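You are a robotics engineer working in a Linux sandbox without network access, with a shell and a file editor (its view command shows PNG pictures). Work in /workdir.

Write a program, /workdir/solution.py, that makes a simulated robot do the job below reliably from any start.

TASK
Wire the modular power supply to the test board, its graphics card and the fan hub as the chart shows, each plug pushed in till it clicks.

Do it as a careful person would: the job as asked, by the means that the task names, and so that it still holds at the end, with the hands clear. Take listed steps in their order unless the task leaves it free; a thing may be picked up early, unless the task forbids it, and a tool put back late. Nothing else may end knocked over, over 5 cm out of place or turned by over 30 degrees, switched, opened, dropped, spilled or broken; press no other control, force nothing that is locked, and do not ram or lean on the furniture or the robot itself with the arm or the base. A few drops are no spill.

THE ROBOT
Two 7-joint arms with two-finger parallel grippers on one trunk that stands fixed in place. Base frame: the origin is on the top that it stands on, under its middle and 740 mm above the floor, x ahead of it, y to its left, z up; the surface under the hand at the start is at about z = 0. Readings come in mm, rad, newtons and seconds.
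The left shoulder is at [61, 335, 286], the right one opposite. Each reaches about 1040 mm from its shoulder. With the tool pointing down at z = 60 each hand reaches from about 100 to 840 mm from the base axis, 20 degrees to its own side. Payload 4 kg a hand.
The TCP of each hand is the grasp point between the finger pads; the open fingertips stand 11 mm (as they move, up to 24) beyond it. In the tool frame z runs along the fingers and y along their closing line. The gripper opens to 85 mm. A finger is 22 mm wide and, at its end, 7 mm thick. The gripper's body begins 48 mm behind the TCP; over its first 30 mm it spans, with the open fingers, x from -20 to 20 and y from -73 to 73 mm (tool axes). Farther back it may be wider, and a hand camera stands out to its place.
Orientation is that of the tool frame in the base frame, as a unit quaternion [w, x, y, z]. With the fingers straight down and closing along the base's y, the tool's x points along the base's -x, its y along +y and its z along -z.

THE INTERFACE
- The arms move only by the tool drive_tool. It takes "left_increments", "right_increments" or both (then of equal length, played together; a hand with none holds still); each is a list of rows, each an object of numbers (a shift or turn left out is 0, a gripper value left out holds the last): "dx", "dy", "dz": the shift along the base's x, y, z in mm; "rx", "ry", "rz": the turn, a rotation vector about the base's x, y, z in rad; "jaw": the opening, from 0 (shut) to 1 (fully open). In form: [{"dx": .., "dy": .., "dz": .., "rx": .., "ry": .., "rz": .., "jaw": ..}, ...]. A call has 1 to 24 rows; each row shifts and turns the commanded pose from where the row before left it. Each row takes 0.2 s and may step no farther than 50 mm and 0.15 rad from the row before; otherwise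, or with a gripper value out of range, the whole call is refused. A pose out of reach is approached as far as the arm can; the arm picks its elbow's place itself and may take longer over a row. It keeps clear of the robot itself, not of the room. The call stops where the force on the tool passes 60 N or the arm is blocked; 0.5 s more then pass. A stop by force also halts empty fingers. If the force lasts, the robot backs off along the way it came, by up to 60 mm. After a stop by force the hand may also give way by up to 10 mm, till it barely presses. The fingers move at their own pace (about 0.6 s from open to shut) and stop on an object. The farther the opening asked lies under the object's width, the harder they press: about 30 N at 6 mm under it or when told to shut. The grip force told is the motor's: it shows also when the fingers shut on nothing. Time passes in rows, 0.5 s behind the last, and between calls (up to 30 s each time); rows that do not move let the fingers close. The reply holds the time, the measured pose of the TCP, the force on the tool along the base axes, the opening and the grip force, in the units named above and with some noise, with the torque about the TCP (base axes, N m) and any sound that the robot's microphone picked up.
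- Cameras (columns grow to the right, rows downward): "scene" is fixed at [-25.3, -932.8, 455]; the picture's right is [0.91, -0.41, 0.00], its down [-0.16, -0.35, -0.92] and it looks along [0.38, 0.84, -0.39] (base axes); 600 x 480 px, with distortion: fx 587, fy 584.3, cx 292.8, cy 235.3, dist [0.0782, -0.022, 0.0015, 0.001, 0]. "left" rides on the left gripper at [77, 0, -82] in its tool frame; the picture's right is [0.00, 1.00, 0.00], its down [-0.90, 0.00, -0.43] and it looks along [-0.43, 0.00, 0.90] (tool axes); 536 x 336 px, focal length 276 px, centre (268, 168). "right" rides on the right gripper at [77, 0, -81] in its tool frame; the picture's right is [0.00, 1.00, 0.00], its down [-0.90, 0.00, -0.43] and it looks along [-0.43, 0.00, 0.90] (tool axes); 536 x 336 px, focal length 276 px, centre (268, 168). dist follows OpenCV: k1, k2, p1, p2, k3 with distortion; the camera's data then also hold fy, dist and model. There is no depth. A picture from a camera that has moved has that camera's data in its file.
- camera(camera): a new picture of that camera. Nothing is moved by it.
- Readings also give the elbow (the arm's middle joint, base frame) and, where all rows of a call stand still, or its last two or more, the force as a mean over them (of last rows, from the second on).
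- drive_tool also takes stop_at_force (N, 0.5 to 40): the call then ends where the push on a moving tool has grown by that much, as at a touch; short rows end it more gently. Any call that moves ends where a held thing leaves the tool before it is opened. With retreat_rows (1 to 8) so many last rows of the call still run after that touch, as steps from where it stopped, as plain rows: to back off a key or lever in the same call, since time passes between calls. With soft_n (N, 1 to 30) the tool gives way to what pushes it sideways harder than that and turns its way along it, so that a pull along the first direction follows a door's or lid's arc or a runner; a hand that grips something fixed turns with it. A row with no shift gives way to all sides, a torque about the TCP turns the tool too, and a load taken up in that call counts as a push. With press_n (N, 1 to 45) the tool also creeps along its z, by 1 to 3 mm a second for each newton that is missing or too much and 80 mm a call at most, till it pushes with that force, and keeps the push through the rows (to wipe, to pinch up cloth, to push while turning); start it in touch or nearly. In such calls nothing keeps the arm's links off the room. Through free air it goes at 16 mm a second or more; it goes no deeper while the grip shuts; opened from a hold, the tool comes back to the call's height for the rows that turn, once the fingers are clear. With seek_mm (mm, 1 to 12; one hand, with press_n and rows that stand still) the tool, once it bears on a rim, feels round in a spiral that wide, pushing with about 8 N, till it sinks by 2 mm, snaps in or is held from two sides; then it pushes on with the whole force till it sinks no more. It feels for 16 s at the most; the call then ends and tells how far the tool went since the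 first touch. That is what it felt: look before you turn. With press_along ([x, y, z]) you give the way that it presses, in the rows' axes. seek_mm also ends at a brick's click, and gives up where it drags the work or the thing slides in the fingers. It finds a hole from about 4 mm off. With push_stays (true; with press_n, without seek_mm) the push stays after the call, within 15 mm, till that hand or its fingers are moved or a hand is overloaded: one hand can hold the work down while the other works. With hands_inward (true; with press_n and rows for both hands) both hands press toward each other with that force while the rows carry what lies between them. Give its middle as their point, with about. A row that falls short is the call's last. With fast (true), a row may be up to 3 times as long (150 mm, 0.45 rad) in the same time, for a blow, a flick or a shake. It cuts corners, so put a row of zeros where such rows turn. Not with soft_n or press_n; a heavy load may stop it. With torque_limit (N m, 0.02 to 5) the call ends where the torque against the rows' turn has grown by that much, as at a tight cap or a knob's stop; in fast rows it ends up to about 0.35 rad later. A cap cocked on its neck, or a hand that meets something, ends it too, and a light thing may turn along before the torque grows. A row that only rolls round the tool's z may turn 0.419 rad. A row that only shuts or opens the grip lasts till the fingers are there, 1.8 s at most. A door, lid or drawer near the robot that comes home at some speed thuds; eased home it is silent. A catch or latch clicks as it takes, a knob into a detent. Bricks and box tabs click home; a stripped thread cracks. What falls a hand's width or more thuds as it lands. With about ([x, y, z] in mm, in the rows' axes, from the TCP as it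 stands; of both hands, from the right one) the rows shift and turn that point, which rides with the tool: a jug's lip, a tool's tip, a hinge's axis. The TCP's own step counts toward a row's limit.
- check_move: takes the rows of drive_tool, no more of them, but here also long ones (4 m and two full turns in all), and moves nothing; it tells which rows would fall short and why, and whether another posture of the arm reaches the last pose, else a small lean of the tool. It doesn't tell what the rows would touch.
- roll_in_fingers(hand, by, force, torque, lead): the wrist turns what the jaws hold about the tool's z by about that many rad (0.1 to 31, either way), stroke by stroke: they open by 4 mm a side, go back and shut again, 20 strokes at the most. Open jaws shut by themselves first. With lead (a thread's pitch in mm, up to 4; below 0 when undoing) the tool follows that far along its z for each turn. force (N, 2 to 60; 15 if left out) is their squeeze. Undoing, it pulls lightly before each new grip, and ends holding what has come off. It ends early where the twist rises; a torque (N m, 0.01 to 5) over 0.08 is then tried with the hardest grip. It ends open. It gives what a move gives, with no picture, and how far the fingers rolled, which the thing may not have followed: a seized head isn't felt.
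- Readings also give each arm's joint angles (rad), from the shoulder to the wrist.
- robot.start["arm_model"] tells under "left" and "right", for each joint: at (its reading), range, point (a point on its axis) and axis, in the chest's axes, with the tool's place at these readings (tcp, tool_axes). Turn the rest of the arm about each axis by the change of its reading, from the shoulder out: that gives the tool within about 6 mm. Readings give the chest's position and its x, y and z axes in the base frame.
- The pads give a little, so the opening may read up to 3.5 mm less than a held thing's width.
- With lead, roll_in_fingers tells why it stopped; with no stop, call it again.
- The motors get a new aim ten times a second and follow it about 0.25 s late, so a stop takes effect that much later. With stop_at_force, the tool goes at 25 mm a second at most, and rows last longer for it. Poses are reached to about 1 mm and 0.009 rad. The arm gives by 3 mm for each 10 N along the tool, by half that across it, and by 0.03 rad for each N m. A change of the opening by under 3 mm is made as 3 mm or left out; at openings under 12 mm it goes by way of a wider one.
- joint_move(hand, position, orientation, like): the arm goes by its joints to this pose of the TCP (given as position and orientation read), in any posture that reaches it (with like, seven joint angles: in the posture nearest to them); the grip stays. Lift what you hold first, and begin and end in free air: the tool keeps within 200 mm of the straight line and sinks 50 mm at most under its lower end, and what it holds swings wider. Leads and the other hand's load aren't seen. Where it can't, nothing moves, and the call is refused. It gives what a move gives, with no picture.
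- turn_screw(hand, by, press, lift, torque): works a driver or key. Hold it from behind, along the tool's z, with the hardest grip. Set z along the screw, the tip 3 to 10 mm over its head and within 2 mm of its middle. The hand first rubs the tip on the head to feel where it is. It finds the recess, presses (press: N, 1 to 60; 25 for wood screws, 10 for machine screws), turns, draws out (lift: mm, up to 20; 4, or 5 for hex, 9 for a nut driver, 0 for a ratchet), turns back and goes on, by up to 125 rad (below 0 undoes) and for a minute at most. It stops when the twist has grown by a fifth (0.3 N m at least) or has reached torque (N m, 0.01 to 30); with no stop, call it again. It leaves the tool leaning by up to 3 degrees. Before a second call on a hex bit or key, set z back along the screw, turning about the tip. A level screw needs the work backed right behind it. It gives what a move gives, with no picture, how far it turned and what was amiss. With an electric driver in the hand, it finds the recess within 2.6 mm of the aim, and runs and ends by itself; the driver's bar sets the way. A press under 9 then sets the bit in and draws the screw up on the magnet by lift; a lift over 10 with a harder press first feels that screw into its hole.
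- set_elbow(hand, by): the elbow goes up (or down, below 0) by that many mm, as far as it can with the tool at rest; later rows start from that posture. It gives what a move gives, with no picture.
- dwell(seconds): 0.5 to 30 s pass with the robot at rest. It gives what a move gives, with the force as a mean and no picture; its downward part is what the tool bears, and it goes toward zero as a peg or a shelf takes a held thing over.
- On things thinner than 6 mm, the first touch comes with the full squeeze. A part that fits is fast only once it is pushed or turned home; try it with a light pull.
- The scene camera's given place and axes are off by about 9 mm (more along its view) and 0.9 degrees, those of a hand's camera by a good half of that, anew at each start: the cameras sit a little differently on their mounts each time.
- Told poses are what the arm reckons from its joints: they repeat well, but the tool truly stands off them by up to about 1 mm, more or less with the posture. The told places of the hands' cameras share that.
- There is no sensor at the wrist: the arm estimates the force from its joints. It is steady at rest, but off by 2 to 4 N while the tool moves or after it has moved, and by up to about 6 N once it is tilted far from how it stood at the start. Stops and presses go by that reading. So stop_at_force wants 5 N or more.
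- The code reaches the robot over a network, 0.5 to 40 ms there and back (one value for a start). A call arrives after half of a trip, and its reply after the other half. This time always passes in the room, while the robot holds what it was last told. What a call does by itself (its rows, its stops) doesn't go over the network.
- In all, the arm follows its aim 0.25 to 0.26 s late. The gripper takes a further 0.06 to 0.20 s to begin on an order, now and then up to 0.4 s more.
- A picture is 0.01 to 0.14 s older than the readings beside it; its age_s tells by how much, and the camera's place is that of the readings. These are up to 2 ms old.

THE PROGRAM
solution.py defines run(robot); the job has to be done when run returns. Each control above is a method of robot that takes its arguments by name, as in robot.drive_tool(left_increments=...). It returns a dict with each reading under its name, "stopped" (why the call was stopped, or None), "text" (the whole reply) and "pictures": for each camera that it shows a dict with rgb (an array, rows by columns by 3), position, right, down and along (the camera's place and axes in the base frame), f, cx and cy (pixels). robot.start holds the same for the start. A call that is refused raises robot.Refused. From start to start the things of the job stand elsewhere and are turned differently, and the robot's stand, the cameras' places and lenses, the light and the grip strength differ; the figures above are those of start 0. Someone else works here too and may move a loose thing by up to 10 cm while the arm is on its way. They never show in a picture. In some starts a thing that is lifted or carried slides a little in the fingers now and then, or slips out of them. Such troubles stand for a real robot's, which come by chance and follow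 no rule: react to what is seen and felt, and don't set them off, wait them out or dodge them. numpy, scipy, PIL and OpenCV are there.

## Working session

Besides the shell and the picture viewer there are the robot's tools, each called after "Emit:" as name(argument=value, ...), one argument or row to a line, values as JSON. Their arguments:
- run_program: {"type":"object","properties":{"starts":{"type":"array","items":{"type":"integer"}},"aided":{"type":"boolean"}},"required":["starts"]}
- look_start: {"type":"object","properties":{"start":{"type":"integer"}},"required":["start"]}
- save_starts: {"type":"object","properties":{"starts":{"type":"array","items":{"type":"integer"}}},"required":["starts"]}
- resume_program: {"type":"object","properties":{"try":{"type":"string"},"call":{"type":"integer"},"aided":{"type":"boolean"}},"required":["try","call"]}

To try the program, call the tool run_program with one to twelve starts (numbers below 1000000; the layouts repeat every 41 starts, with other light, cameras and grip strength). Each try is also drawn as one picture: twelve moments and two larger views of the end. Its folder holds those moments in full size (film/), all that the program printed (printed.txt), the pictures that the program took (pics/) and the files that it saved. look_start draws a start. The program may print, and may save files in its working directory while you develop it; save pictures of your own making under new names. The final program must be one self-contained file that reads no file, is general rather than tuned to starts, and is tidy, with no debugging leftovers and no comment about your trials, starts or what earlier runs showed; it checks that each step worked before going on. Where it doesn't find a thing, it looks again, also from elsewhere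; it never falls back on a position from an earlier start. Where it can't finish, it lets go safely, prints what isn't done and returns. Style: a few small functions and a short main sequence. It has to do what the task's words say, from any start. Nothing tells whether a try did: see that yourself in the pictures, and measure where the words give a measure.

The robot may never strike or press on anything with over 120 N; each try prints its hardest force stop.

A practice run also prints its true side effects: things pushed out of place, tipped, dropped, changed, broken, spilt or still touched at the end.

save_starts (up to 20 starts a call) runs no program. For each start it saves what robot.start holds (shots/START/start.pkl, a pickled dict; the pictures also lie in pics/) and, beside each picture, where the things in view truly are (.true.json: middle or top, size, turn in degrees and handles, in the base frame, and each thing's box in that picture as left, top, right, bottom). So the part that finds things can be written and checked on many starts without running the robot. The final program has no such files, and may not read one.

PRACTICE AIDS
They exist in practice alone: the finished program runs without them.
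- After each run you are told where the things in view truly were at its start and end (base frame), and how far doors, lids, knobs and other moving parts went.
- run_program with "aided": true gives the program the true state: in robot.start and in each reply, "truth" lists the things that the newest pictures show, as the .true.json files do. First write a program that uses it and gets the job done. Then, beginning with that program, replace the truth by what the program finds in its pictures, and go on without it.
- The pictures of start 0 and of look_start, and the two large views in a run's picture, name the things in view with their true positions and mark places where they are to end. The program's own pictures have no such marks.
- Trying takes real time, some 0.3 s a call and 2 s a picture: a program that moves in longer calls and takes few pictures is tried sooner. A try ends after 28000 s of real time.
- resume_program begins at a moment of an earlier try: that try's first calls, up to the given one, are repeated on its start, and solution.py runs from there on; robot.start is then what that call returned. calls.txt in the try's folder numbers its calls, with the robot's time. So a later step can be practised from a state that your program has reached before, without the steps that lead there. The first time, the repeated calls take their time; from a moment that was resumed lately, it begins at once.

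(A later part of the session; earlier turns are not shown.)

Emit:
run_program(
  starts=[289,290,298,300,302,305,309,310,311,315,324,325],
  aided=true,
)

```text
start 289: the program ran to its end; ended at 4117 s after 1911 calls; force stops 0; side effects: none; picture: runs/053_start289/film.png
truly, at the start (base frame, mm): twenty-four-pin power lead middle [281.0, -302.0, 6.0]; black twenty-four-pin plug middle [354.0, -228.0, 7.0], turned -69.0 degrees; black twenty-four-pin plug middle [384.0, -309.0, 7.0], turned -69.0 degrees; eight-pin power lead middle [220.0, 249.0, 4.0]; white eight-pin plug middle [336.0, 263.0, 7.0], turned -96.0 degrees; white eight-pin plug middle [331.0, 212.0, 7.0], turned -96.0 degrees; six-pin power lead middle [236.0, 339.0, 4.0]; red six-pin plug middle [318.0, 412.0, 7.0], turned -62.0 degrees; red six-pin plug middle [342.0, 368.0, 7.0], turned -62.0 degrees; four-pin power lead middle [462.0, -406.0, 3.0]; blue four-pin plug middle [553.0, -436.0, 7.0], turned -125.0 degrees; blue four-pin plug middle [522.0, -480.0, 7.0], turned -125.0 degrees; wiring chart middle [599.0, 243.0, 133.0], turned -82.0 degrees
truly, at the end (base frame, mm): twenty-four-pin power lead middle [355.0, -34.0, 76.0]; black twenty-four-pin plug middle [418.0, -107.0, 33.0], turned -90.0 degrees; black twenty-four-pin plug middle [397.0, -7.0, 42.0], turned 180.0 degrees; eight-pin power lead middle [459.0, 4.0, 51.0]; white eight-pin plug middle [465.0, 116.0, 44.0], turned -91.0 degrees; white eight-pin plug middle [418.0, -106.0, 66.0], turned -93.0 degrees; six-pin power lead middle [330.0, -65.0, 102.0]; red six-pin plug middle [419.0, -183.0, 66.0], turned -91.0 degrees; red six-pin plug middle [299.0, 11.0, 126.0], turned 90.0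 degrees; four-pin power lead middle [304.0, -125.0, 39.0]; blue four-pin plug middle [418.0, -182.0, 32.0], turned -95.0 degrees; blue four-pin plug middle [279.0, -143.0, 36.0], turned -90.0 degrees
11 ok; 3 pops; :jaws missed the plug; red-p:left arm was held back; the red plug came out of the test bo; red-t:jaws missed the plug; red-p:something is in the way of the; red-p:no loose plug was found that a; red-t:something is in the way of the; red-p:plug must be taken anew; the red plug came out of the test bo

start 290: the program ran to its end; ended at 1675 s after 843 calls; force stops 0; side effects: none; picture: runs/053_start290/film.png
truly, at the start (base frame, mm): twenty-four-pin power lead middle [353.0, -325.0, 6.0]; black twenty-four-pin plug middle [426.0, -252.0, 7.0], turned -70.0 degrees; black twenty-four-pin plug middle [456.0, -333.0, 7.0], turned -70.0 degrees; eight-pin power lead middle [250.0, 298.0, 4.0]; white eight-pin plug middle [363.0, 329.0, 7.0], turned -88.0 degrees; white eight-pin plug middle [365.0, 277.0, 7.0], turned -88.0 degrees; six-pin power lead middle [210.0, 410.0, 4.0]; red six-pin plug middle [312.0, 449.0, 7.0], turned -82.0 degrees; red six-pin plug middle [319.0, 400.0, 7.0], turned -82.0 degrees; four-pin power lead middle [190.0, -412.0, 3.0]; blue four-pin plug middle [265.0, -353.0, 7.0], turned -68.0 degrees; blue four-pin plug middle [285.0, -403.0, 7.0], turned -68.0 degrees; wiring chart middle [572.0, 221.0, 133.0], turned -88.0 degrees
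truly, at the end (base frame, mm): twenty-four-pin power lead middle [303.0, 11.0, 77.0]; black twenty-four-pin plug middle [369.0, -57.0, 33.0], turned -90.0 degrees; black twenty-four-pin plug middle [347.0, 43.0, 42.0], turned 180.0 degrees; eight-pin power lead middle [326.0, 60.0, 98.0]; white eight-pin plug middle [369.0, -57.0, 66.0], turned -90.0 degrees; white eight-pin plug middle [413.0, 167.0, 42.0], turned -90.0 degrees; six-pin power lead middle [299.0, -26.0, 111.0]; red six-pin plug middle [369.0, -133.0, 66.0], turned -90.0 degrees; red six-pin plug middle [249.0, 62.0, 126.0], turned 89.0 degrees; four-pin power lead middle [242.0, -115.0, 37.0]; blue four-pin plug middle [369.0, -133.0, 32.0], turned -90.0 degrees; blue four-pin plug middle [229.0, -93.0, 36.0], turned -90.0 degrees
8 ok; 0 pops;

start 298: the program ran to its end; ended at 1817 s after 970 calls; force stops 0; side effects: none; picture: runs/053_start298/film.png
truly, at the start (base frame, mm): twenty-four-pin power lead middle [262.0, -321.0, 6.0]; black twenty-four-pin plug middle [340.0, -253.0, 7.0], turned -73.0 degrees; black twenty-four-pin plug middle [364.0, -335.0, 7.0], turned -73.0 degrees; eight-pin power lead middle [216.0, 244.0, 4.0]; white eight-pin plug middle [325.0, 287.0, 7.0], turned -81.0 degrees; white eight-pin plug middle [333.0, 236.0, 7.0], turned -81.0 degrees; six-pin power lead middle [352.0, 313.0, 4.0]; red six-pin plug middle [434.0, 346.0, 7.0], turned -54.0 degrees; red six-pin plug middle [463.0, 306.0, 7.0], turned -54.0 degrees; four-pin power lead middle [395.0, -387.0, 3.0]; blue four-pin plug middle [487.0, -355.0, 7.0], turned -93.0 degrees; blue four-pin plug middle [484.0, -409.0, 7.0], turned -93.0 degrees; wiring chart middle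 [639.0, 235.0, 133.0], turned -91.0 degrees
truly, at the end (base frame, mm): twenty-four-pin power lead middle [400.0, -32.0, 63.0]; black twenty-four-pin plug middle [418.0, -107.0, 32.0], turned -92.0 degrees; black twenty-four-pin plug middle [397.0, -6.0, 42.0], turned 180.0 degrees; eight-pin power lead middle [383.0, 21.0, 72.0]; white eight-pin plug middle [419.0, -107.0, 66.0], turned -90.0 degrees; white eight-pin plug middle [463.0, 117.0, 42.0], turned -90.0 degrees; six-pin power lead middle [329.0, -87.0, 101.0]; red six-pin plug middle [419.0, -183.0, 66.0], turned -89.0 degrees; red six-pin plug middle [300.0, 12.0, 126.0], turned 90.0 degrees; four-pin power lead middle [296.0, -146.0, 39.0]; blue four-pin plug middle [419.0, -183.0, 32.0], turned -90.0 degrees; blue four-pin plug middle [279.0, -143.0, 36.0], turned -90.0 degrees
8 ok; 0 pops;

start 300: the program ran to its end; ended at 7780 s after 3860 calls; force stops 1, the hardest at 77 N; side effects: none; picture: runs/053_start300/film.png
truly, at the start (base frame, mm): twenty-four-pin power lead middle [354.0, -301.0, 6.0]; black twenty-four-pin plug middle [454.0, -271.0, 7.0], turned -98.0 degrees; black twenty-four-pin plug middle [442.0, -357.0, 7.0], turned -98.0 degrees; eight-pin power lead middle [285.0, 211.0, 4.0]; white eight-pin plug middle [398.0, 241.0, 7.0], turned -88.0 degrees; white eight-pin plug middle [400.0, 189.0, 7.0], turned -88.0 degrees; six-pin power lead middle [278.0, 353.0, 4.0]; red six-pin plug middle [382.0, 389.0, 7.0], turned -84.0 degrees; red six-pin plug middle [387.0, 339.0, 7.0], turned -84.0 degrees; four-pin power lead middle [478.0, -365.0, 3.0]; blue four-pin plug middle [541.0, -307.0, 7.0], turned -109.0 degrees; blue four-pin plug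 middle [523.0, -358.0, 7.0], turned -109.0 degrees; wiring chart middle [608.0, 243.0, 133.0], turned -85.0 degrees
truly, at the end (base frame, mm): twenty-four-pin power lead middle [400.0, -31.0, 59.0]; black twenty-four-pin plug middle [418.0, -107.0, 32.0], turned -92.0 degrees; black twenty-four-pin plug middle [397.0, -6.0, 42.0], turned 180.0 degrees; eight-pin power lead middle [376.0, 6.0, 55.0]; white eight-pin plug middle [463.0, 116.0, 43.0], turned -90.0 degrees; white eight-pin plug middle [419.0, -107.0, 66.0], turned -89.0 degrees; six-pin power lead middle [286.0, 78.0, 133.0]; red six-pin plug middle [299.0, 12.0, 126.0], turned 90.0 degrees; red six-pin plug middle [267.0, 112.0, 35.0], turned -13.0 degrees; four-pin power lead middle [298.0, -189.0, 43.0]; blue four-pin plug middle [419.0, -183.0, 32.0], turned -90.0 degrees; blue four-pin plug middle [279.0, -143.0, 36.0], turned -90.0 degrees
12 ok; 5 pops;  the finger; red-p:no loose plug was found that a; red-p:no loose plug was found that a; red-p:jaws missed the plug; red-p:jaws missed the plug; red-p:jaws missed the plug; red-p:jaws missed the plug; red-p:jaws missed the plug; red-p:jaws missed the plug; red-t:plug slipped out of the finger; abort

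start 302: the program ran to its end; ended at 2660 s after 1286 calls; force stops 0; side effects: none; picture: runs/053_start302/film.png
truly, at the start (base frame, mm): twenty-four-pin power lead middle [230.0, -243.0, 6.0]; black twenty-four-pin plug middle [333.0, -247.0, 7.0], turned -117.0 degrees; black twenty-four-pin plug middle [295.0, -324.0, 7.0], turned -117.0 degrees; eight-pin power lead middle [337.0, 247.0, 8.0]; white eight-pin plug middle [457.0, 236.0, 7.0], turned -106.0 degrees; white eight-pin plug middle [436.0, 190.0, 7.0], turned -105.0 degrees; six-pin power lead middle [283.0, 282.0, 4.0]; red six-pin plug middle [351.0, 368.0, 7.0], turned -52.0 degrees; red six-pin plug middle [382.0, 329.0, 7.0], turned -52.0 degrees; four-pin power lead middle [242.0, -481.0, 3.0]; blue four-pin plug middle [332.0, -450.0, 7.0], turned -87.0 degrees; blue four-pin plug middle [335.0, -504.0, 7.0], turned -87.0 degrees; wiring chart middle [617.0, 254.0, 133.0], turned -90.0 degrees
truly, at the end (base frame, mm): twenty-four-pin power lead middle [347.0, -42.0, 66.0]; black twenty-four-pin plug middle [418.0, -107.0, 32.0], turned -91.0 degrees; black twenty-four-pin plug middle [397.0, -6.0, 42.0], turned -180.0 degrees; eight-pin power lead middle [416.0, -3.0, 74.0]; white eight-pin plug middle [464.0, 117.0, 42.0], turned -90.0 degrees; white eight-pin plug middle [418.0, -107.0, 65.0], turned -90.0 degrees; six-pin power lead middle [324.0, -65.0, 90.0]; red six-pin plug middle [299.0, 11.0, 126.0], turned 89.0 degrees; red six-pin plug middle [419.0, -183.0, 66.0], turned -92.0 degrees; four-pin power lead middle [294.0, -149.0, 42.0]; blue four-pin plug middle [419.0, -183.0, 32.0], turned -90.0 degrees; blue four-pin plug middle [279.0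, -143.0, 36.0], turned -90.0 degrees
9 ok; 1 pops; blu-f:right arm was held back; red-p:plug must be taken anew; red-p:plug must be taken anew; red-p:left arm was held back; the red plug came out of the test bo; red-t:jaws missed the plug

start 305: the program ran to its end; ended at 1803 s after 876 calls; force stops 0; side effects: none; picture: runs/053_start305/film.png
truly, at the start (base frame, mm): twenty-four-pin power lead middle [276.0, -242.0, 7.0]; black twenty-four-pin plug middle [372.0, -198.0, 7.0], turned -93.0 degrees; black twenty-four-pin plug middle [368.0, -283.0, 7.0], turned -92.0 degrees; eight-pin power lead middle [201.0, 254.0, 4.0]; white eight-pin plug middle [317.0, 272.0, 7.0], turned -94.0 degrees; white eight-pin plug middle [313.0, 220.0, 7.0], turned -94.0 degrees; six-pin power lead middle [314.0, 325.0, 4.0]; red six-pin plug middle [422.0, 347.0, 7.0], turned -92.0 degrees; red six-pin plug middle [421.0, 297.0, 7.0], turned -92.0 degrees; four-pin power lead middle [398.0, -397.0, 3.0]; blue four-pin plug middle [474.0, -339.0, 7.0], turned -69.0 degrees; blue four-pin plug middle [494.0, -389.0, 7.0], turned -69.0 degrees; wiring chart middle [607.0, 209.0, 133.0], turned -80.0 degrees
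truly, at the end (base frame, mm): twenty-four-pin power lead middle [349.0, -39.0, 67.0]; black twenty-four-pin plug middle [418.0, -107.0, 32.0], turned -91.0 degrees; black twenty-four-pin plug middle [397.0, -7.0, 42.0], turned 180.0 degrees; eight-pin power lead middle [378.0, 10.0, 88.0]; white eight-pin plug middle [419.0, -107.0, 66.0], turned -90.0 degrees; white eight-pin plug middle [464.0, 117.0, 42.0], turned -90.0 degrees; six-pin power lead middle [352.0, -73.0, 110.0]; red six-pin plug middle [418.0, -183.0, 66.0], turned -89.0 degrees; red six-pin plug middle [300.0, 12.0, 126.0], turned 90.0 degrees; four-pin power lead middle [295.0, -148.0, 43.0]; blue four-pin plug middle [419.0, -183.0, 32.0], turned -90.0 degrees; blue four-pin plug middle [279.0, -143.0, 36.0], turned -90.0 degrees
8 ok; 0 pops;

start 309: the program ran to its end; ended at 1971 s after 984 calls; force stops 0; side effects: none; picture: runs/053_start309/film.png
truly, at the start (base frame, mm): twenty-four-pin power lead middle [295.0, -250.0, 6.0]; black twenty-four-pin plug middle [353.0, -168.0, 7.0], turned -60.0 degrees; black twenty-four-pin plug middle [398.0, -232.0, 7.0], turned -58.0 degrees; eight-pin power lead middle [259.0, 283.0, 4.0]; white eight-pin plug middle [373.0, 255.0, 7.0], turned -117.0 degrees; white eight-pin plug middle [349.0, 208.0, 7.0], turned -117.0 degrees; six-pin power lead middle [306.0, 452.0, 4.0]; red six-pin plug middle [413.0, 430.0, 7.0], turned -115.0 degrees; red six-pin plug middle [393.0, 384.0, 7.0], turned -115.0 degrees; four-pin power lead middle [399.0, -467.0, 3.0]; blue four-pin plug middle [459.0, -393.0, 7.0], turned -55.0 degrees; blue four-pin plug middle [490.0, -437.0, 7.0], turned -55.0 degrees; wiring chart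 middle [598.0, 222.0, 133.0], turned -88.0 degrees
truly, at the end (base frame, mm): twenty-four-pin power lead middle [350.0, -38.0, 69.0]; black twenty-four-pin plug middle [418.0, -107.0, 32.0], turned -91.0 degrees; black twenty-four-pin plug middle [397.0, -7.0, 42.0], turned -180.0 degrees; eight-pin power lead middle [398.0, 2.0, 126.0]; white eight-pin plug middle [464.0, 116.0, 42.0], turned -90.0 degrees; white eight-pin plug middle [418.0, -107.0, 66.0], turned -91.0 degrees; six-pin power lead middle [349.0, -99.0, 97.0]; red six-pin plug middle [419.0, -183.0, 66.0], turned -89.0 degrees; red six-pin plug middle [298.0, 11.0, 127.0], turned 90.0 degrees; four-pin power lead middle [295.0, -146.0, 43.0]; blue four-pin plug middle [419.0, -183.0, 32.0], turned -90.0 degrees; blue four-pin plug middle [279.0, -143.0, 36.0], turned -90.0 degrees
8 ok; 0 pops; bla-t:plug must be taken anew; bla-t:plug has turned in the fingers

start 310: the program ran to its end; ended at 2603 s after 1285 calls; force stops 0; side effects: none; picture: runs/053_start310/film.png
truly, at the start (base frame, mm): twenty-four-pin power lead middle [253.0, -270.0, 6.0]; black twenty-four-pin plug middle [347.0, -226.0, 7.0], turned -90.0 degrees; black twenty-four-pin plug middle [347.0, -312.0, 7.0], turned -89.0 degrees; eight-pin power lead middle [212.0, 217.0, 4.0]; white eight-pin plug middle [327.0, 240.0, 7.0], turned -92.0 degrees; white eight-pin plug middle [326.0, 188.0, 7.0], turned -92.0 degrees; six-pin power lead middle [254.0, 396.0, 4.0]; red six-pin plug middle [362.0, 415.0, 7.0], turned -93.0 degrees; red six-pin plug middle [359.0, 366.0, 7.0], turned -93.0 degrees; four-pin power lead middle [418.0, -353.0, 3.0]; blue four-pin plug middle [486.0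, -287.0, 7.0], turned -62.0 degrees; blue four-pin plug middle [512.0, -334.0, 7.0], turned -62.0 degrees; wiring chart middle [612.0, 196.0, 133.0], turned -83.0 degrees
truly, at the end (base frame, mm): twenty-four-pin power lead middle [365.0, -24.0, 69.0]; black twenty-four-pin plug middle [418.0, -106.0, 32.0], turned -92.0 degrees; black twenty-four-pin plug middle [397.0, -6.0, 42.0], turned -180.0 degrees; eight-pin power lead middle [419.0, -28.0, 70.0]; white eight-pin plug middle [464.0, 117.0, 42.0], turned -90.0 degrees; white eight-pin plug middle [418.0, -107.0, 64.0], turned -91.0 degrees; six-pin power lead middle [349.0, -74.0, 109.0]; red six-pin plug middle [419.0, -183.0, 66.0], turned -89.0 degrees; red six-pin plug middle [299.0, 13.0, 126.0], turned 89.0 degrees; four-pin power lead middle [293.0, -166.0, 45.0]; blue four-pin plug middle [418.0, -183.0, 31.0], turned -90.0 degrees; blue four-pin plug middle [279.0, -143.0, 36.0], turned -90.0 degrees
8 ok; 0 pops; red-p:plug did not click; red-p:plug must be taken anew; red-p:something is in the way of the; red-p:something is in the way of the; red-p:plug must be taken anew

start 311: the program ran to its end; ended at 2286 s after 1158 calls; force stops 0; side effects: none; picture: runs/053_start311/film.png
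truly, at the start (base frame, mm): twenty-four-pin power lead middle [292.0, -226.0, 8.0]; black twenty-four-pin plug middle [381.0, -168.0, 7.0], turned -85.0 degrees; black twenty-four-pin plug middle [389.0, -253.0, 7.0], turned -85.0 degrees; eight-pin power lead middle [211.0, 230.0, 4.0]; white eight-pin plug middle [328.0, 239.0, 7.0], turned -99.0 degrees; white eight-pin plug middle [320.0, 187.0, 7.0], turned -99.0 degrees; six-pin power lead middle [257.0, 356.0, 4.0]; red six-pin plug middle [365.0, 375.0, 7.0], turned -93.0 degrees; red six-pin plug middle [362.0, 325.0, 7.0], turned -93.0 degrees; four-pin power lead middle [472.0, -277.0, 3.0]; blue four-pin plug middle [565.0, -301.0, 7.0], turned -121.0 degrees; blue four-pin plug middle [537.0, -347.0, 7.0], turned -121.0 degrees; wiring chart middle [647.0, 231.0, 133.0], turned -89.0 degrees
truly, at the end (base frame, mm): twenty-four-pin power lead middle [366.0, -29.0, 63.0]; black twenty-four-pin plug middle [418.0, -107.0, 32.0], turned -91.0 degrees; black twenty-four-pin plug middle [397.0, -7.0, 42.0], turned 180.0 degrees; eight-pin power lead middle [399.0, -4.0, 90.0]; white eight-pin plug middle [463.0, 116.0, 42.0], turned -90.0 degrees; white eight-pin plug middle [418.0, -107.0, 66.0], turned -91.0 degrees; six-pin power lead middle [350.0, -81.0, 105.0]; red six-pin plug middle [418.0, -183.0, 65.0], turned -90.0 degrees; red six-pin plug middle [299.0, 13.0, 126.0], turned 90.0 degrees; four-pin power lead middle [291.0, -158.0, 45.0]; blue four-pin plug middle [419.0, -183.0, 32.0], turned -90.0 degrees; blue four-pin plug middle [279.0, -143.0, 36.0], turned -90.0 degrees
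8 ok; 0 pops; bla-t:something is in the way of the; bla-t:plug must be taken anew; bla-t:plug slipped out of the finger; bla-t:jaws missed the plug; whi-p:plug must be taken anew

start 315: the program ran to its end; ended at 2124 s after 1086 calls; force stops 0; side effects: none; picture: runs/053_start315/film.png
truly, at the start (base frame, mm): twenty-four-pin power lead middle [309.0, -294.0, 6.0]; black twenty-four-pin plug middle [403.0, -251.0, 7.0], turned -90.0 degrees; black twenty-four-pin plug middle [403.0, -337.0, 7.0], turned -90.0 degrees; eight-pin power lead middle [340.0, 269.0, 4.0]; white eight-pin plug middle [454.0, 294.0, 7.0], turned -91.0 degrees; white eight-pin plug middle [454.0, 242.0, 7.0], turned -91.0 degrees; six-pin power lead middle [340.0, 421.0, 4.0]; red six-pin plug middle [442.0, 379.0, 7.0], turned -125.0 degrees; red six-pin plug middle [413.0, 339.0, 7.0], turned -125.0 degrees; four-pin power lead middle [359.0, -422.0, 3.0]; blue four-pin plug middle [454.0, -422.0, 7.0], turned -106.0 degrees; blue four-pin plug middle [439.0, -474.0, 7.0], turned -106.0 degrees; wiring chart middle [614.0, 253.0, 133.0], turned -82.0 degrees
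truly, at the end (base frame, mm): twenty-four-pin power lead middle [401.0, -32.0, 61.0]; black twenty-four-pin plug middle [418.0, -107.0, 32.0], turned -91.0 degrees; black twenty-four-pin plug middle [397.0, -5.0, 42.0], turned 180.0 degrees; eight-pin power lead middle [389.0, 13.0, 68.0]; white eight-pin plug middle [419.0, -107.0, 66.0], turned -91.0 degrees; white eight-pin plug middle [464.0, 117.0, 42.0], turned -89.0 degrees; six-pin power lead middle [349.0, -67.0, 98.0]; red six-pin plug middle [418.0, -182.0, 65.0], turned -93.0 degrees; red six-pin plug middle [299.0, 11.0, 127.0], turned 90.0 degrees; four-pin power lead middle [297.0, -144.0, 42.0]; blue four-pin plug middle [419.0, -183.0, 31.0], turned -90.0 degrees; blue four-pin plug middle [279.0, -143.0, 36.0], turned -90.0 degrees
8 ok; 0 pops; red-p:plug slipped out of the finger; red-p:plug must be taken anew

start 324: the program ran to its end; ended at 1785 s after 882 calls; force stops 0; side effects: none; picture: runs/053_start324/film.png
truly, at the start (base frame, mm): twenty-four-pin power lead middle [179.0, -195.0, 12.0]; black twenty-four-pin plug middle [283.0, -164.0, 7.0], turned -105.0 degrees; black twenty-four-pin plug middle [260.0, -247.0, 7.0], turned -105.0 degrees; eight-pin power lead middle [207.0, 203.0, 7.0]; white eight-pin plug middle [302.0, 260.0, 7.0], turned -62.0 degrees; white eight-pin plug middle [327.0, 214.0, 7.0], turned -62.0 degrees; six-pin power lead middle [221.0, 327.0, 4.0]; red six-pin plug middle [290.0, 412.0, 7.0], turned -52.0 degrees; red six-pin plug middle [321.0, 372.0, 7.0], turned -52.0 degrees; four-pin power lead middle [262.0, -315.0, 3.0]; blue four-pin plug middle [359.0, -301.0, 7.0], turned -105.0 degrees; blue four-pin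 plug middle [346.0, -353.0, 7.0], turned -105.0 degrees; wiring chart middle [521.0, 207.0, 133.0], turned -82.0 degrees
truly, at the end (base frame, mm): twenty-four-pin power lead middle [280.0, -28.0, 73.0]; black twenty-four-pin plug middle [317.0, -106.0, 32.0], turned -93.0 degrees; black twenty-four-pin plug middle [297.0, -7.0, 42.0], turned 180.0 degrees; eight-pin power lead middle [287.0, 13.0, 72.0]; white eight-pin plug middle [319.0, -107.0, 66.0], turned -89.0 degrees; white eight-pin plug middle [364.0, 117.0, 42.0], turned -89.0 degrees; six-pin power lead middle [252.0, -73.0, 111.0]; red six-pin plug middle [319.0, -183.0, 66.0], turned -90.0 degrees; red six-pin plug middle [199.0, 12.0, 126.0], turned 90.0 degrees; four-pin power lead middle [190.0, -163.0, 45.0]; blue four-pin plug middle [319.0, -183.0, 32.0], turned -91.0 degrees; blue four-pin plug middle [179.0, -143.0, 36.0], turned -90.0 degrees
8 ok; 0 pops; bla-t:something is in the way of the

start 325: the program ran to its end; ended at 1761 s after 899 calls; force stops 0; side effects: none; picture: runs/053_start325/film.png
truly, at the start (base frame, mm): twenty-four-pin power lead middle [225.0, -320.0, 6.0]; black twenty-four-pin plug middle [329.0, -320.0, 7.0], turned -115.0 degrees; black twenty-four-pin plug middle [293.0, -398.0, 7.0], turned -115.0 degrees; eight-pin power lead middle [295.0, 366.0, 6.0]; white eight-pin plug middle [377.0, 299.0, 7.0], turned 61.0 degrees; white eight-pin plug middle [328.0, 255.0, 7.0], turned 12.0 degrees; six-pin power lead middle [351.0, 252.0, 9.0]; red six-pin plug middle [460.0, 298.0, 9.0], turned -77.0 degrees; red six-pin plug middle [443.0, 178.0, 7.0], turned -122.0 degrees; four-pin power lead middle [406.0, -370.0,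 3.0]; blue four-pin plug middle [500.0, -352.0, 7.0], turned -95.0 degrees; blue four-pin plug middle [495.0, -406.0, 7.0], turned -95.0 degrees; wiring chart middle [569.0, 172.0, 133.0], turned -96.0 degrees
truly, at the end (base frame, mm): twenty-four-pin power lead middle [297.0, -91.0, 65.0]; black twenty-four-pin plug middle [368.0, -157.0, 32.0], turned -91.0 degrees; black twenty-four-pin plug middle [347.0, -57.0, 42.0], turned 180.0 degrees; eight-pin power lead middle [379.0, -44.0, 53.0]; white eight-pin plug middle [369.0, -157.0, 66.0], turned -91.0 degrees; six-pin power lead middle [272.0, -109.0, 105.0]; red six-pin plug middle [369.0, -233.0, 66.0], turned -90.0 degrees; four-pin power lead middle [244.0, -196.0, 43.0]; blue four-pin plug middle [369.0, -233.0, 32.0], turned -91.0 degrees; blue four-pin plug middle [229.0, -193.0, 36.0], turned -90.0 degrees
8 ok; 0 pops; bla-p:left arm did not get there
```

```bash
cd /workdir && mkdir -p bak/c14 && cp p*.py bak/c14/ && cat lg2.sh f.sh at.sh ls1.sh; for s in 300 289 302; do echo == $s; grep -n "JOB\|^ pick\|plug, \|'pop\|^ok\|came out\|limit at" runs/053_start$s/log.txt | cut -c1-150 | awk '/JOB red/{p=1} p'; done
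```

```text
#!/bin/bash
grep -E '^ (pick|depth|laid|JOB|handover|hop|wedge|rim|caught)|^  (ready|in sock)|^[a-zA-Z]|'"'pop" runs/$1/log.txt | sed -E 's/^  ready [a-z]+ \[[^]]*\] \[[^]]*\] +\| truth-est/  rdy/; s/ z \[.*//; s/^ +(#[0-9]+).*pop.*/ POP\1/; s/ +/ /g; s/pick ([a-z]+) ([a-z])[a-z]+ ([a-z]+ -?[0-9]+) -?[0-9]+ \[.*\]/\1 \2 \3/; s/(handover [0-9]+) .*/\1/; s/ hop [-0-9.]+ [-0-9.]+ ([-0-9.]+) \[.*/~\1/; s/ yaw / y/; s/ tilt / t/; s/\.0 t/ t/; s/^(...)[a-z]* plug, (.)[a-z ]*: (the )?/XX \1-\2 /; s/ in socket\? ([-0-9.]+) \[ *([-0-9.]+).*/ in?\1,\2/; s/laid \[ *([-0-9]+)[.0-9]* ([-0-9]+).*/laid \1 \2/; s/True/T/; s/False/F/; s/depth /d/' | awk '/^ JOB/{printf "\n"; next} /^~/{printf "%s", $0; next} {printf " |%s", substr($0,1,60)}' | sed 's/| /|/g; s/\[ /[/g'; echo
#!/bin/bash
# f.sh RUN pattern before after [width]
L=runs/$1/log.txt; n=$(grep -n -m1 -- "$2" $L | cut -d: -f1); sed -n "$((n-$3)),$((n+$4))p" $L | sed -E "s/ T \[[^]]*\]//; s/, /,/g; s/'head pan[^]]*\],?//; s/ q \[[^]]*\]//; s/,'press_along': \[[^]]*\]//; s/stopped in row ([0-9]+) \((left|right) hand\): /STOP\1 /; s/the force on the tool changed by as much as was asked[^{]*/touch/; s/stop_at_force/saf/; s/^ +//" | grep -v "^option" | cut -c1-${5:-160}
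#!/bin/bash
# at.sh RUN "JOB text" from-pattern [to-pattern] [width]
awk -v j=" JOB $2" 'index($0,j)==1{f=1;next} /^ JOB/{f=0} f' runs/$1/log.txt | grep -v '^  option' | sed -n "/$3/,/${4:-NEVER}/p" | sed -E "s/, 'press_along': \[[^]]*\]//; s/stopped in row ([0-9]+) \((left|right) hand\): /STOP\1 /; s/the force on the tool changed by as much as was asked[^{]*/touch/; s/^ +//; s/, /,/g; s/ T \[[^]]*\]//; s/ q \[[^]]*\]//; s/'//g; s/ +/ /g; s/stop_at_force/saf/" | cut -c1-${5:-150}
#!/bin/bash
# ls1.sh RUN "JOB text" : snaps, spots and plugs of one attempt
awk -v j=" JOB $2" 'index($0,j)==1{f=1;next} /^ JOB/{f=0} f' runs/$1/log.txt | grep -E 'snap [0-9]|^  (spot|plug|option)|^ (pick|laid)|^[a-z]' | sed -E 's/^ +#[0-9]+ snap ([0-9]+) (.).*/s\1\2/; s/^  spot [a-z]+ (\[[^]]*\]).*/spot\1/; s/ z \[.*//' | tr '\n' ' ' | sed 's/  plug/\n plug/g; s/  option/\n opt/g; s/ pick/\n pick/' | sed -E 's/ +/ /g' | cut -c1-${3:-220}; echo
== 300
3447: JOB red test board 0 connect
3479: pick handover left nose 0 13 [385.  341.4   5.8   0.7  -3.1 -18. ] 94
3498:red plug, test board: something is in the way of the fingers
3506: JOB red test board 1 connect
3541: pick handover left nose 0 13 [392.6 314.6   5.8   0.3  -3.3  -9. ] 77
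3618:ok red-t
3630: JOB red power supply 0 connect
3672: pick handover right flat 20 8 [ 341.   206.5   11.2 -109.2  -87.2   85.4] 105
3715:red plug, power supply: the plug slipped out of the fingers
3719: JOB red power supply 1 connect
3868:red plug, power supply: no loose plug was found that a hand can get at
3874: JOB red power supply 2 connect
3965:red plug, power supply: no loose plug was found that a hand can get at
3970: JOB red test board 2 lift_clear
3988: pick socket left body 90 -28 [ 301.5   11.3  116.5  127.2    0.2 -127.2] 5
3998:    #3261 dr l 6544.4 [300.7, 12.6, 169.9] F [-1.7, 1.4, 1.3] T [-0.18, -0.32, 0.02] w 15.0 32.1 {'stop_at_force': 40}  {'heard': 'pop'}
4016: JOB red test board 3 connect
4054: pick handover right flat 170 10 [263.6 316.7   8.6  41.3 -30.6 -92.4] 85
4116:ok red-t
4121: JOB red power supply 3 connect
4160: pick table left lead 45 -99 [338.1 194.9  10.9  36.3 149.5  19.7] 150
4173:red plug, power supply: the jaws missed the plug
4181: JOB red power supply 4 connect
4222: pick table left lead 45 -117 [338.3 195.2  10.9  39.4 147.3  22.5] 154
4235:red plug, power supply: the jaws missed the plug
4243: JOB red power supply 5 connect
4283: pick table left lead 30 -86 [338.  195.1  10.9  39.2 147.4  21.2] 160
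4296:red plug, power supply: the jaws missed the plug
4304: JOB red power supply 6 connect
4348: pick table left lead 45 -106 [338.  195.   10.9  39.8 148.2  21.4] 166
4361:red plug, power supply: the jaws missed the plug
4369: JOB red power supply 7 connect
4413: pick table left lead 45 -82 [338.2 195.   10.9  38.6 147.4  21.9] 172
4426:red plug, power supply: the jaws missed the plug
4434: JOB red power supply 8 connect
4471: pick table left lead 30 -113 [338.1 194.9  10.9  38.8 147.5  22.2] 180
4484:red plug, power supply: the jaws missed the plug
4492: JOB red test board 4 lift_clear
4506: pick socket left body 100 -29 [ 301.5   11.4  116.5  127.2    0.2 -127.2] 14
4516:    #3668 dr l 7368.4 [304.5, 12.0, 171.4] F [-1.3, 3.6, 0.5] T [-0.52, -0.37, 0.1] w 15.0 32.0 {'stop_at_force': 40}  {'heard': 'pop'}
4539: JOB red test board 5 connect
4587: pick handover left flat -10 17 [309.6 419.8   8.4 -77.7 -42.4  40.2] 90
4602:red plug, test board: the plug slipped out of the fingers
4611: JOB red test board 6 connect
4658: pick handover left flat 0 14 [309.5 423.5   8.5 -76.7 -45.4  42.8] 102
4745:ok red-t
== 289
977: JOB red test board 0 connect
1024: pick handover left nose 0 13 [348.5 371.8   5.1   0.7   0.6  27.5] 79
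1099:ok red-t
1110: JOB red power supply 0 connect
1152: pick handover right flat 10 10 [318.  191.8   9.8 -97.  -90.4  75.4] 97
1199:red plug, power supply: the left arm was held back
1200:    #945 jm l 1971.7 [291.2, -114.2, 196.2] e 1.1 q [0.7, 0.4, -0.3, 1.8, -0.2, 0.6, 2.7] dq 0.02 F [1.4, 1.3, -1.5] w 12.7  {'heard': 'pop'}
1232:the red plug came out of the test board
1233: JOB red test board 1 connect
1275: pick handover right nose 10 11 [ 194.8 -129.3   15.3   -7.9   14.   -35.3] 57
1292:red plug, test board: the right arm was held back
1299: JOB red test board 2 connect
1351: pick socket left body 140 -21 [ 249.2  -43.    10.5 -118.9   52.8   11.6] 55
1393:ok red-t
1407: JOB red power supply 1 connect
1437: pick handover left flat 160 8 [248.8 -90.3  10.8  39.5 -47.9 -72.6] 94
1457:red plug, power supply: the jaws missed the plug
1465: JOB red power supply 2 connect
1499: pick socket left body 20 -21 [302.1 -57.1   7.7  18.3  15.1 -64. ] 47
1521:red plug, power supply: the left arm was held back
1525:    #1197 dr l 2580.3 [350.1, -185.0, 167.2] F [0.9, 0.7, -1.8] T [-0.26, -0.18, -0.04] w 14.0 42.9 {'stop_at_force': 20}  {'heard': 'pop'}
1555:the red plug came out of the test board
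1556: JOB red test board 3 connect
1596: pick handover left flat 10 10 [ 348.  -242.6    8.1  -88.8   54.2  -38.8] 76
1619:red plug, test board: the jaws missed the plug
1625: JOB red test board 4 connect
1658: pick socket left body 60 -23 [ 317.2  -89.2   11.4   85.8  -14.3 -149.1] 66
1696:ok red-t
1703: JOB red power supply 3 connect
1747: pick table left lead 0 -34 [ 363.2 -122.2   10.2 -155.   -28.    -1.7] 115
1762:red plug, power supply: something is in the way of the fingers
1768: JOB red power supply 4 connect
1982:red plug, power supply: no loose plug was found that a hand can get at
1990: JOB red test board 5 lift_clear
2004: pick socket left body 90 -28 [ 301.6   12.4  116.5  127.2    0.2 -127.2] 11
2014:red plug, test board: something is in the way of the fingers
2019: JOB red power supply 5 connect
2060: pick table left lead 30 -102 [ 362.8 -109.1    9.9 -137.    50.5   -1.9] 120
2077:red plug, power supply: the plug must be taken anew
2083:    #1654 dr l 3548.9 [197.2, 18.4, 136.2] F [2.3, -0.2, -0.4] T [-0.26, 0.31, 0.38] w 5.1 42.9 {'stop_at_force': 20}  {'heard': 'pop'}
2113:the red plug came out of the test board
2114: JOB red test board 6 connect
2154: pick socket left body 90 -28 [303.1 342.9  10.9  93.6  99.6 -43.6] 65
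2189:ok red-t
2198: JOB red power supply 6 connect
2293: pick handover left flat -40 27 [ 294.7  176.6   33.3 -106.2  -53.8   30.9] 140
2368:ok red-p
== 302
901: JOB red test board 0 connect
954: pick handover left nose 0 13 [389.4 333.7   5.   -0.6   0.5  37.7] 74
1023:ok red-t
1030: JOB red power supply 0 connect
1071: pick table left body 160 -13 [ 355.2  189.1   11.3 -119.6  -98.3   81.6] 180
1084:red plug, power supply: the plug must be taken anew
1096: JOB red power supply 1 connect
1124: pick table left body 150 -18 [ 325.   207.5   11.  -109.  -115.1   79.4] 152
1137:red plug, power supply: the plug must be taken anew
1150: JOB red power supply 2 connect
1187: pick handover right nose 150 4 [167.9 225.    8.7  79.7 133.9  44.4] 117
1242:    #969 dr l 1984.5 [350.3, -157.4, 213.7] F [1.8, 0.0, -2.2] T [0.15, 0.27, -0.3] w 14.8 35.0 {'stop_at_force': 20}  {'heard': 'pop'}
1243:red plug, power supply: the left arm was held back
1276:the red plug came out of the test board
1277: JOB red test board 1 connect
1325: pick handover right nose 10 11 [232.3 -88.7   8.4  29.8 -29.7 -91.3] 63
1359:red plug, test board: the jaws missed the plug
1383: JOB red test board 2 connect
1432: pick handover right nose 10 11 [373.8 255.7  13.7  34.5   4.5 -16.4] 73
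1501:ok red-t
1506: JOB red power supply 3 connect
1549: pick socket right body 0 -14 [222.5 122.2   6.8 -18.3   2.9  99.5] 89
1625:ok red-p
```

```bash
cd /workdir && ./lg2.sh 053_start300 | cut -c1-330
```

```text
 |bench [512.6 -143.2 0. 0. 0. 0.1] [0.46 0.49]
 |socket r body 0 84 |rdy [0.7 0.2 -0.1] y0 t89 |rim -0.2~2.1 |d9.5 T |ok bla-p
 |XX bla-t no loose plug was found that a hand can get at
 |table r lead 0 114 |XX bla-t plug must be taken anew
 |table r lead 0 124 |XX bla-t plug must be taken anew |laid 360 -214
 |table r lead 15 128 |XX bla-t plug must be taken anew |laid 336 -280
 |socket r body 20 46 |POP#510 |laid 267 -518
 |in?-0.49,-2.2 |socket r body 0 86 |rdy [0.5 -0.2 -0.1] y-1 t95 |rim -0.3~3.6 |d9.1 T |ok bla-p
 |socket l body 60 126 |rdy [-0.1 0.1 -0.8] y-90 t7 |rim 0.2~0.9~1.4 |d12.4 F |rdy [-4.5 -0.7 7.1] y270 t27 |rim 4.6 |rim 4.8~0.2~0.2~0.4~0.9~0.2~0.6~0.8~0.9~1.3~1.1~1.1~14.0~2.0 |d14.1 F |rdy [-6. 0.4 8.6] y-90 t6 |rim 5.8 |rim 5.7~0.3~0.6~0.3~13.1~0.4~1.2~1.2~7.2 |d28.3 F |XX bla-t plug slipped out of the fingers
 |in?-0.69,-3.3 |XX bla-t no loose plug was found that a hand can get at
 |XX bla-t no loose plug was found that a hand can get at
 |socket r body 10 66 |POP#1139 |laid 409 -343
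 |in?-0.62,-3.8 |socket l body 0 57 |rdy [0.5 -0.7 -0.3] y1 t92 |rim 0.1~2.5 |d10.0 T |ok bla-p
 |handover r nose 0 73 |handover 30 |rdy [0.4 -0.3 0.5] y-89 t1 |rim -0.2~1.5 |d9.4 T |ok bla-t |in?0.34,0.5 |in?0.49,0.2
 |socket r body 0 33 |rdy [0.4 -0. -0.7] y0 t88 |rdy [0.4 -0. 0.3] y0 t88 |rim -0.4~4.2 |d9.6 T |ok blu-p
 |handover r nose 0 56 |handover 21 |XX blu-f right arm was held back
 |handover r nose 0 62 |handover 20 |rdy [-0.5 -0.8 -0.6] y0 t1 |rim 0.2~3.0 |d9.7 T |ok blu-f |in?0.76,-0.5 |in?0.74,-0.2
 |handover r nose 0 46 |handover 20 |rdy [0.5 -0.6 -0.6] y0 t0 |rim 0.2~3.9 |d9.2 T |ok whi-t
 |handover l flat 170 83 |handover 25 |rdy [0.3 0.3 0.9] y0 t94 |rim -0.1~4.2 |d8.3 F |caught 0.5 |wedge [1.6 1.9] 0 |XX whi-p plug did not click
 |in?0.11,-8.2 |table l lead 45 114 |XX whi-p jaws missed the plug
 |table l lead 45 122 |XX whi-p jaws missed the plug
 |table l lead 45 118 |XX whi-p jaws missed the plug
 |table l lead 30 132 |XX whi-p jaws missed the plug
 |table l lead 45 141 |XX whi-p jaws missed the plug
 |socket l body 80 35 |XX whi-t plug could not be drawn out
 |table l lead 15 178 |XX whi-p plug is no longer there
 |socket l body 80 44 |POP#2240 |laid 352 445
 |in?-0.76,0.7 |handover l flat 10 94 |handover 28 |rdy [0.7 1.4 0.4] y1 t6 |rdy [-1.7 3.9 -0.7] y1 t6 |rim 0.6~4.4 |d12.2 T |ok whi-t
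 |socket l body -20 90 |rdy [-0.8 0.9 2.8] y-2 t87 |rdy [0.9 0.8 0.1] y-2 t87 |rim -0.6~0.2~0.4~-0.6~0.4~-0.9~-0.0~0.4~0.4~0.4~-0.7~-0.4~0.6~-1.5 |rdy [0.1 0.2 0.3] y1 t88 |rim -0.6~-0.3~0.0~-1.2~0.1~-2.2~-0.1~-0.6~0.6~-0.1~-0.4~-1.5~0.2~-2.0 |rdy [0.5 -0.3 -0.3] y-1 t87 |rim -0.7~-0.3~-0.0~-0.7~0.1~-1.6~-0.1~-0.6~0.5~-0.2~-0.3~
 |in?-0.2,-0.5 |handover l nose -180 88 |handover 46 |rdy [0. -0.1 0.2] y0 t91 |rim 0.6~3.9 |d10.0 T |ok whi-p |in?0.95,-1.4 |in?0.4,-1.6
 |handover l nose 0 94 |XX red-t something is in the way of the fingers
 |handover l nose 0 77 |handover 26 |rdy [-2.1 -0.6 0.6] y179 t1 |rdy [-0.1 -1.7 -0.9] y179 t0 |rim 0.1~2.8 |d8.5 T |ok red-t
 |handover r flat 20 105 |handover 28 |XX red-p plug slipped out of the fingers
 |XX red-p no loose plug was found that a hand can get at
 |XX red-p no loose plug was found that a hand can get at
 |socket l body 90 5 |POP#3261 |laid 279 307
 |in?-0.66,-1.1 |handover r flat 170 85 |handover 19 |rdy [-0. -0.2 -0.1] y179 t2 |rim -0.6~3.7 |d9.0 T |ok red-t
 |table l lead 45 150 |XX red-p jaws missed the plug
 |table l lead 45 154 |XX red-p jaws missed the plug
 |table l lead 30 160 |XX red-p jaws missed the plug
 |table l lead 45 166 |XX red-p jaws missed the plug
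 |table l lead 45 172 |XX red-p jaws missed the plug
 |table l lead 30 180 |XX red-p jaws missed the plug
 |socket l body 100 14 |POP#3668 |laid 216 440
 |in?-0.7,-3.9 |handover l flat -10 90 |XX red-t plug slipped out of the fingers
 |handover l flat 0 102 |handover 21 |rdy [-0.7 -0.4 -0.7] y180 t1 |rdy [0.8 -0.3 -1.8] y180 t0 |rim -2.0~0.4~2.8 |d7.5 T |ok red-t |abort |Not done: the red plug is not in the power supply.
```

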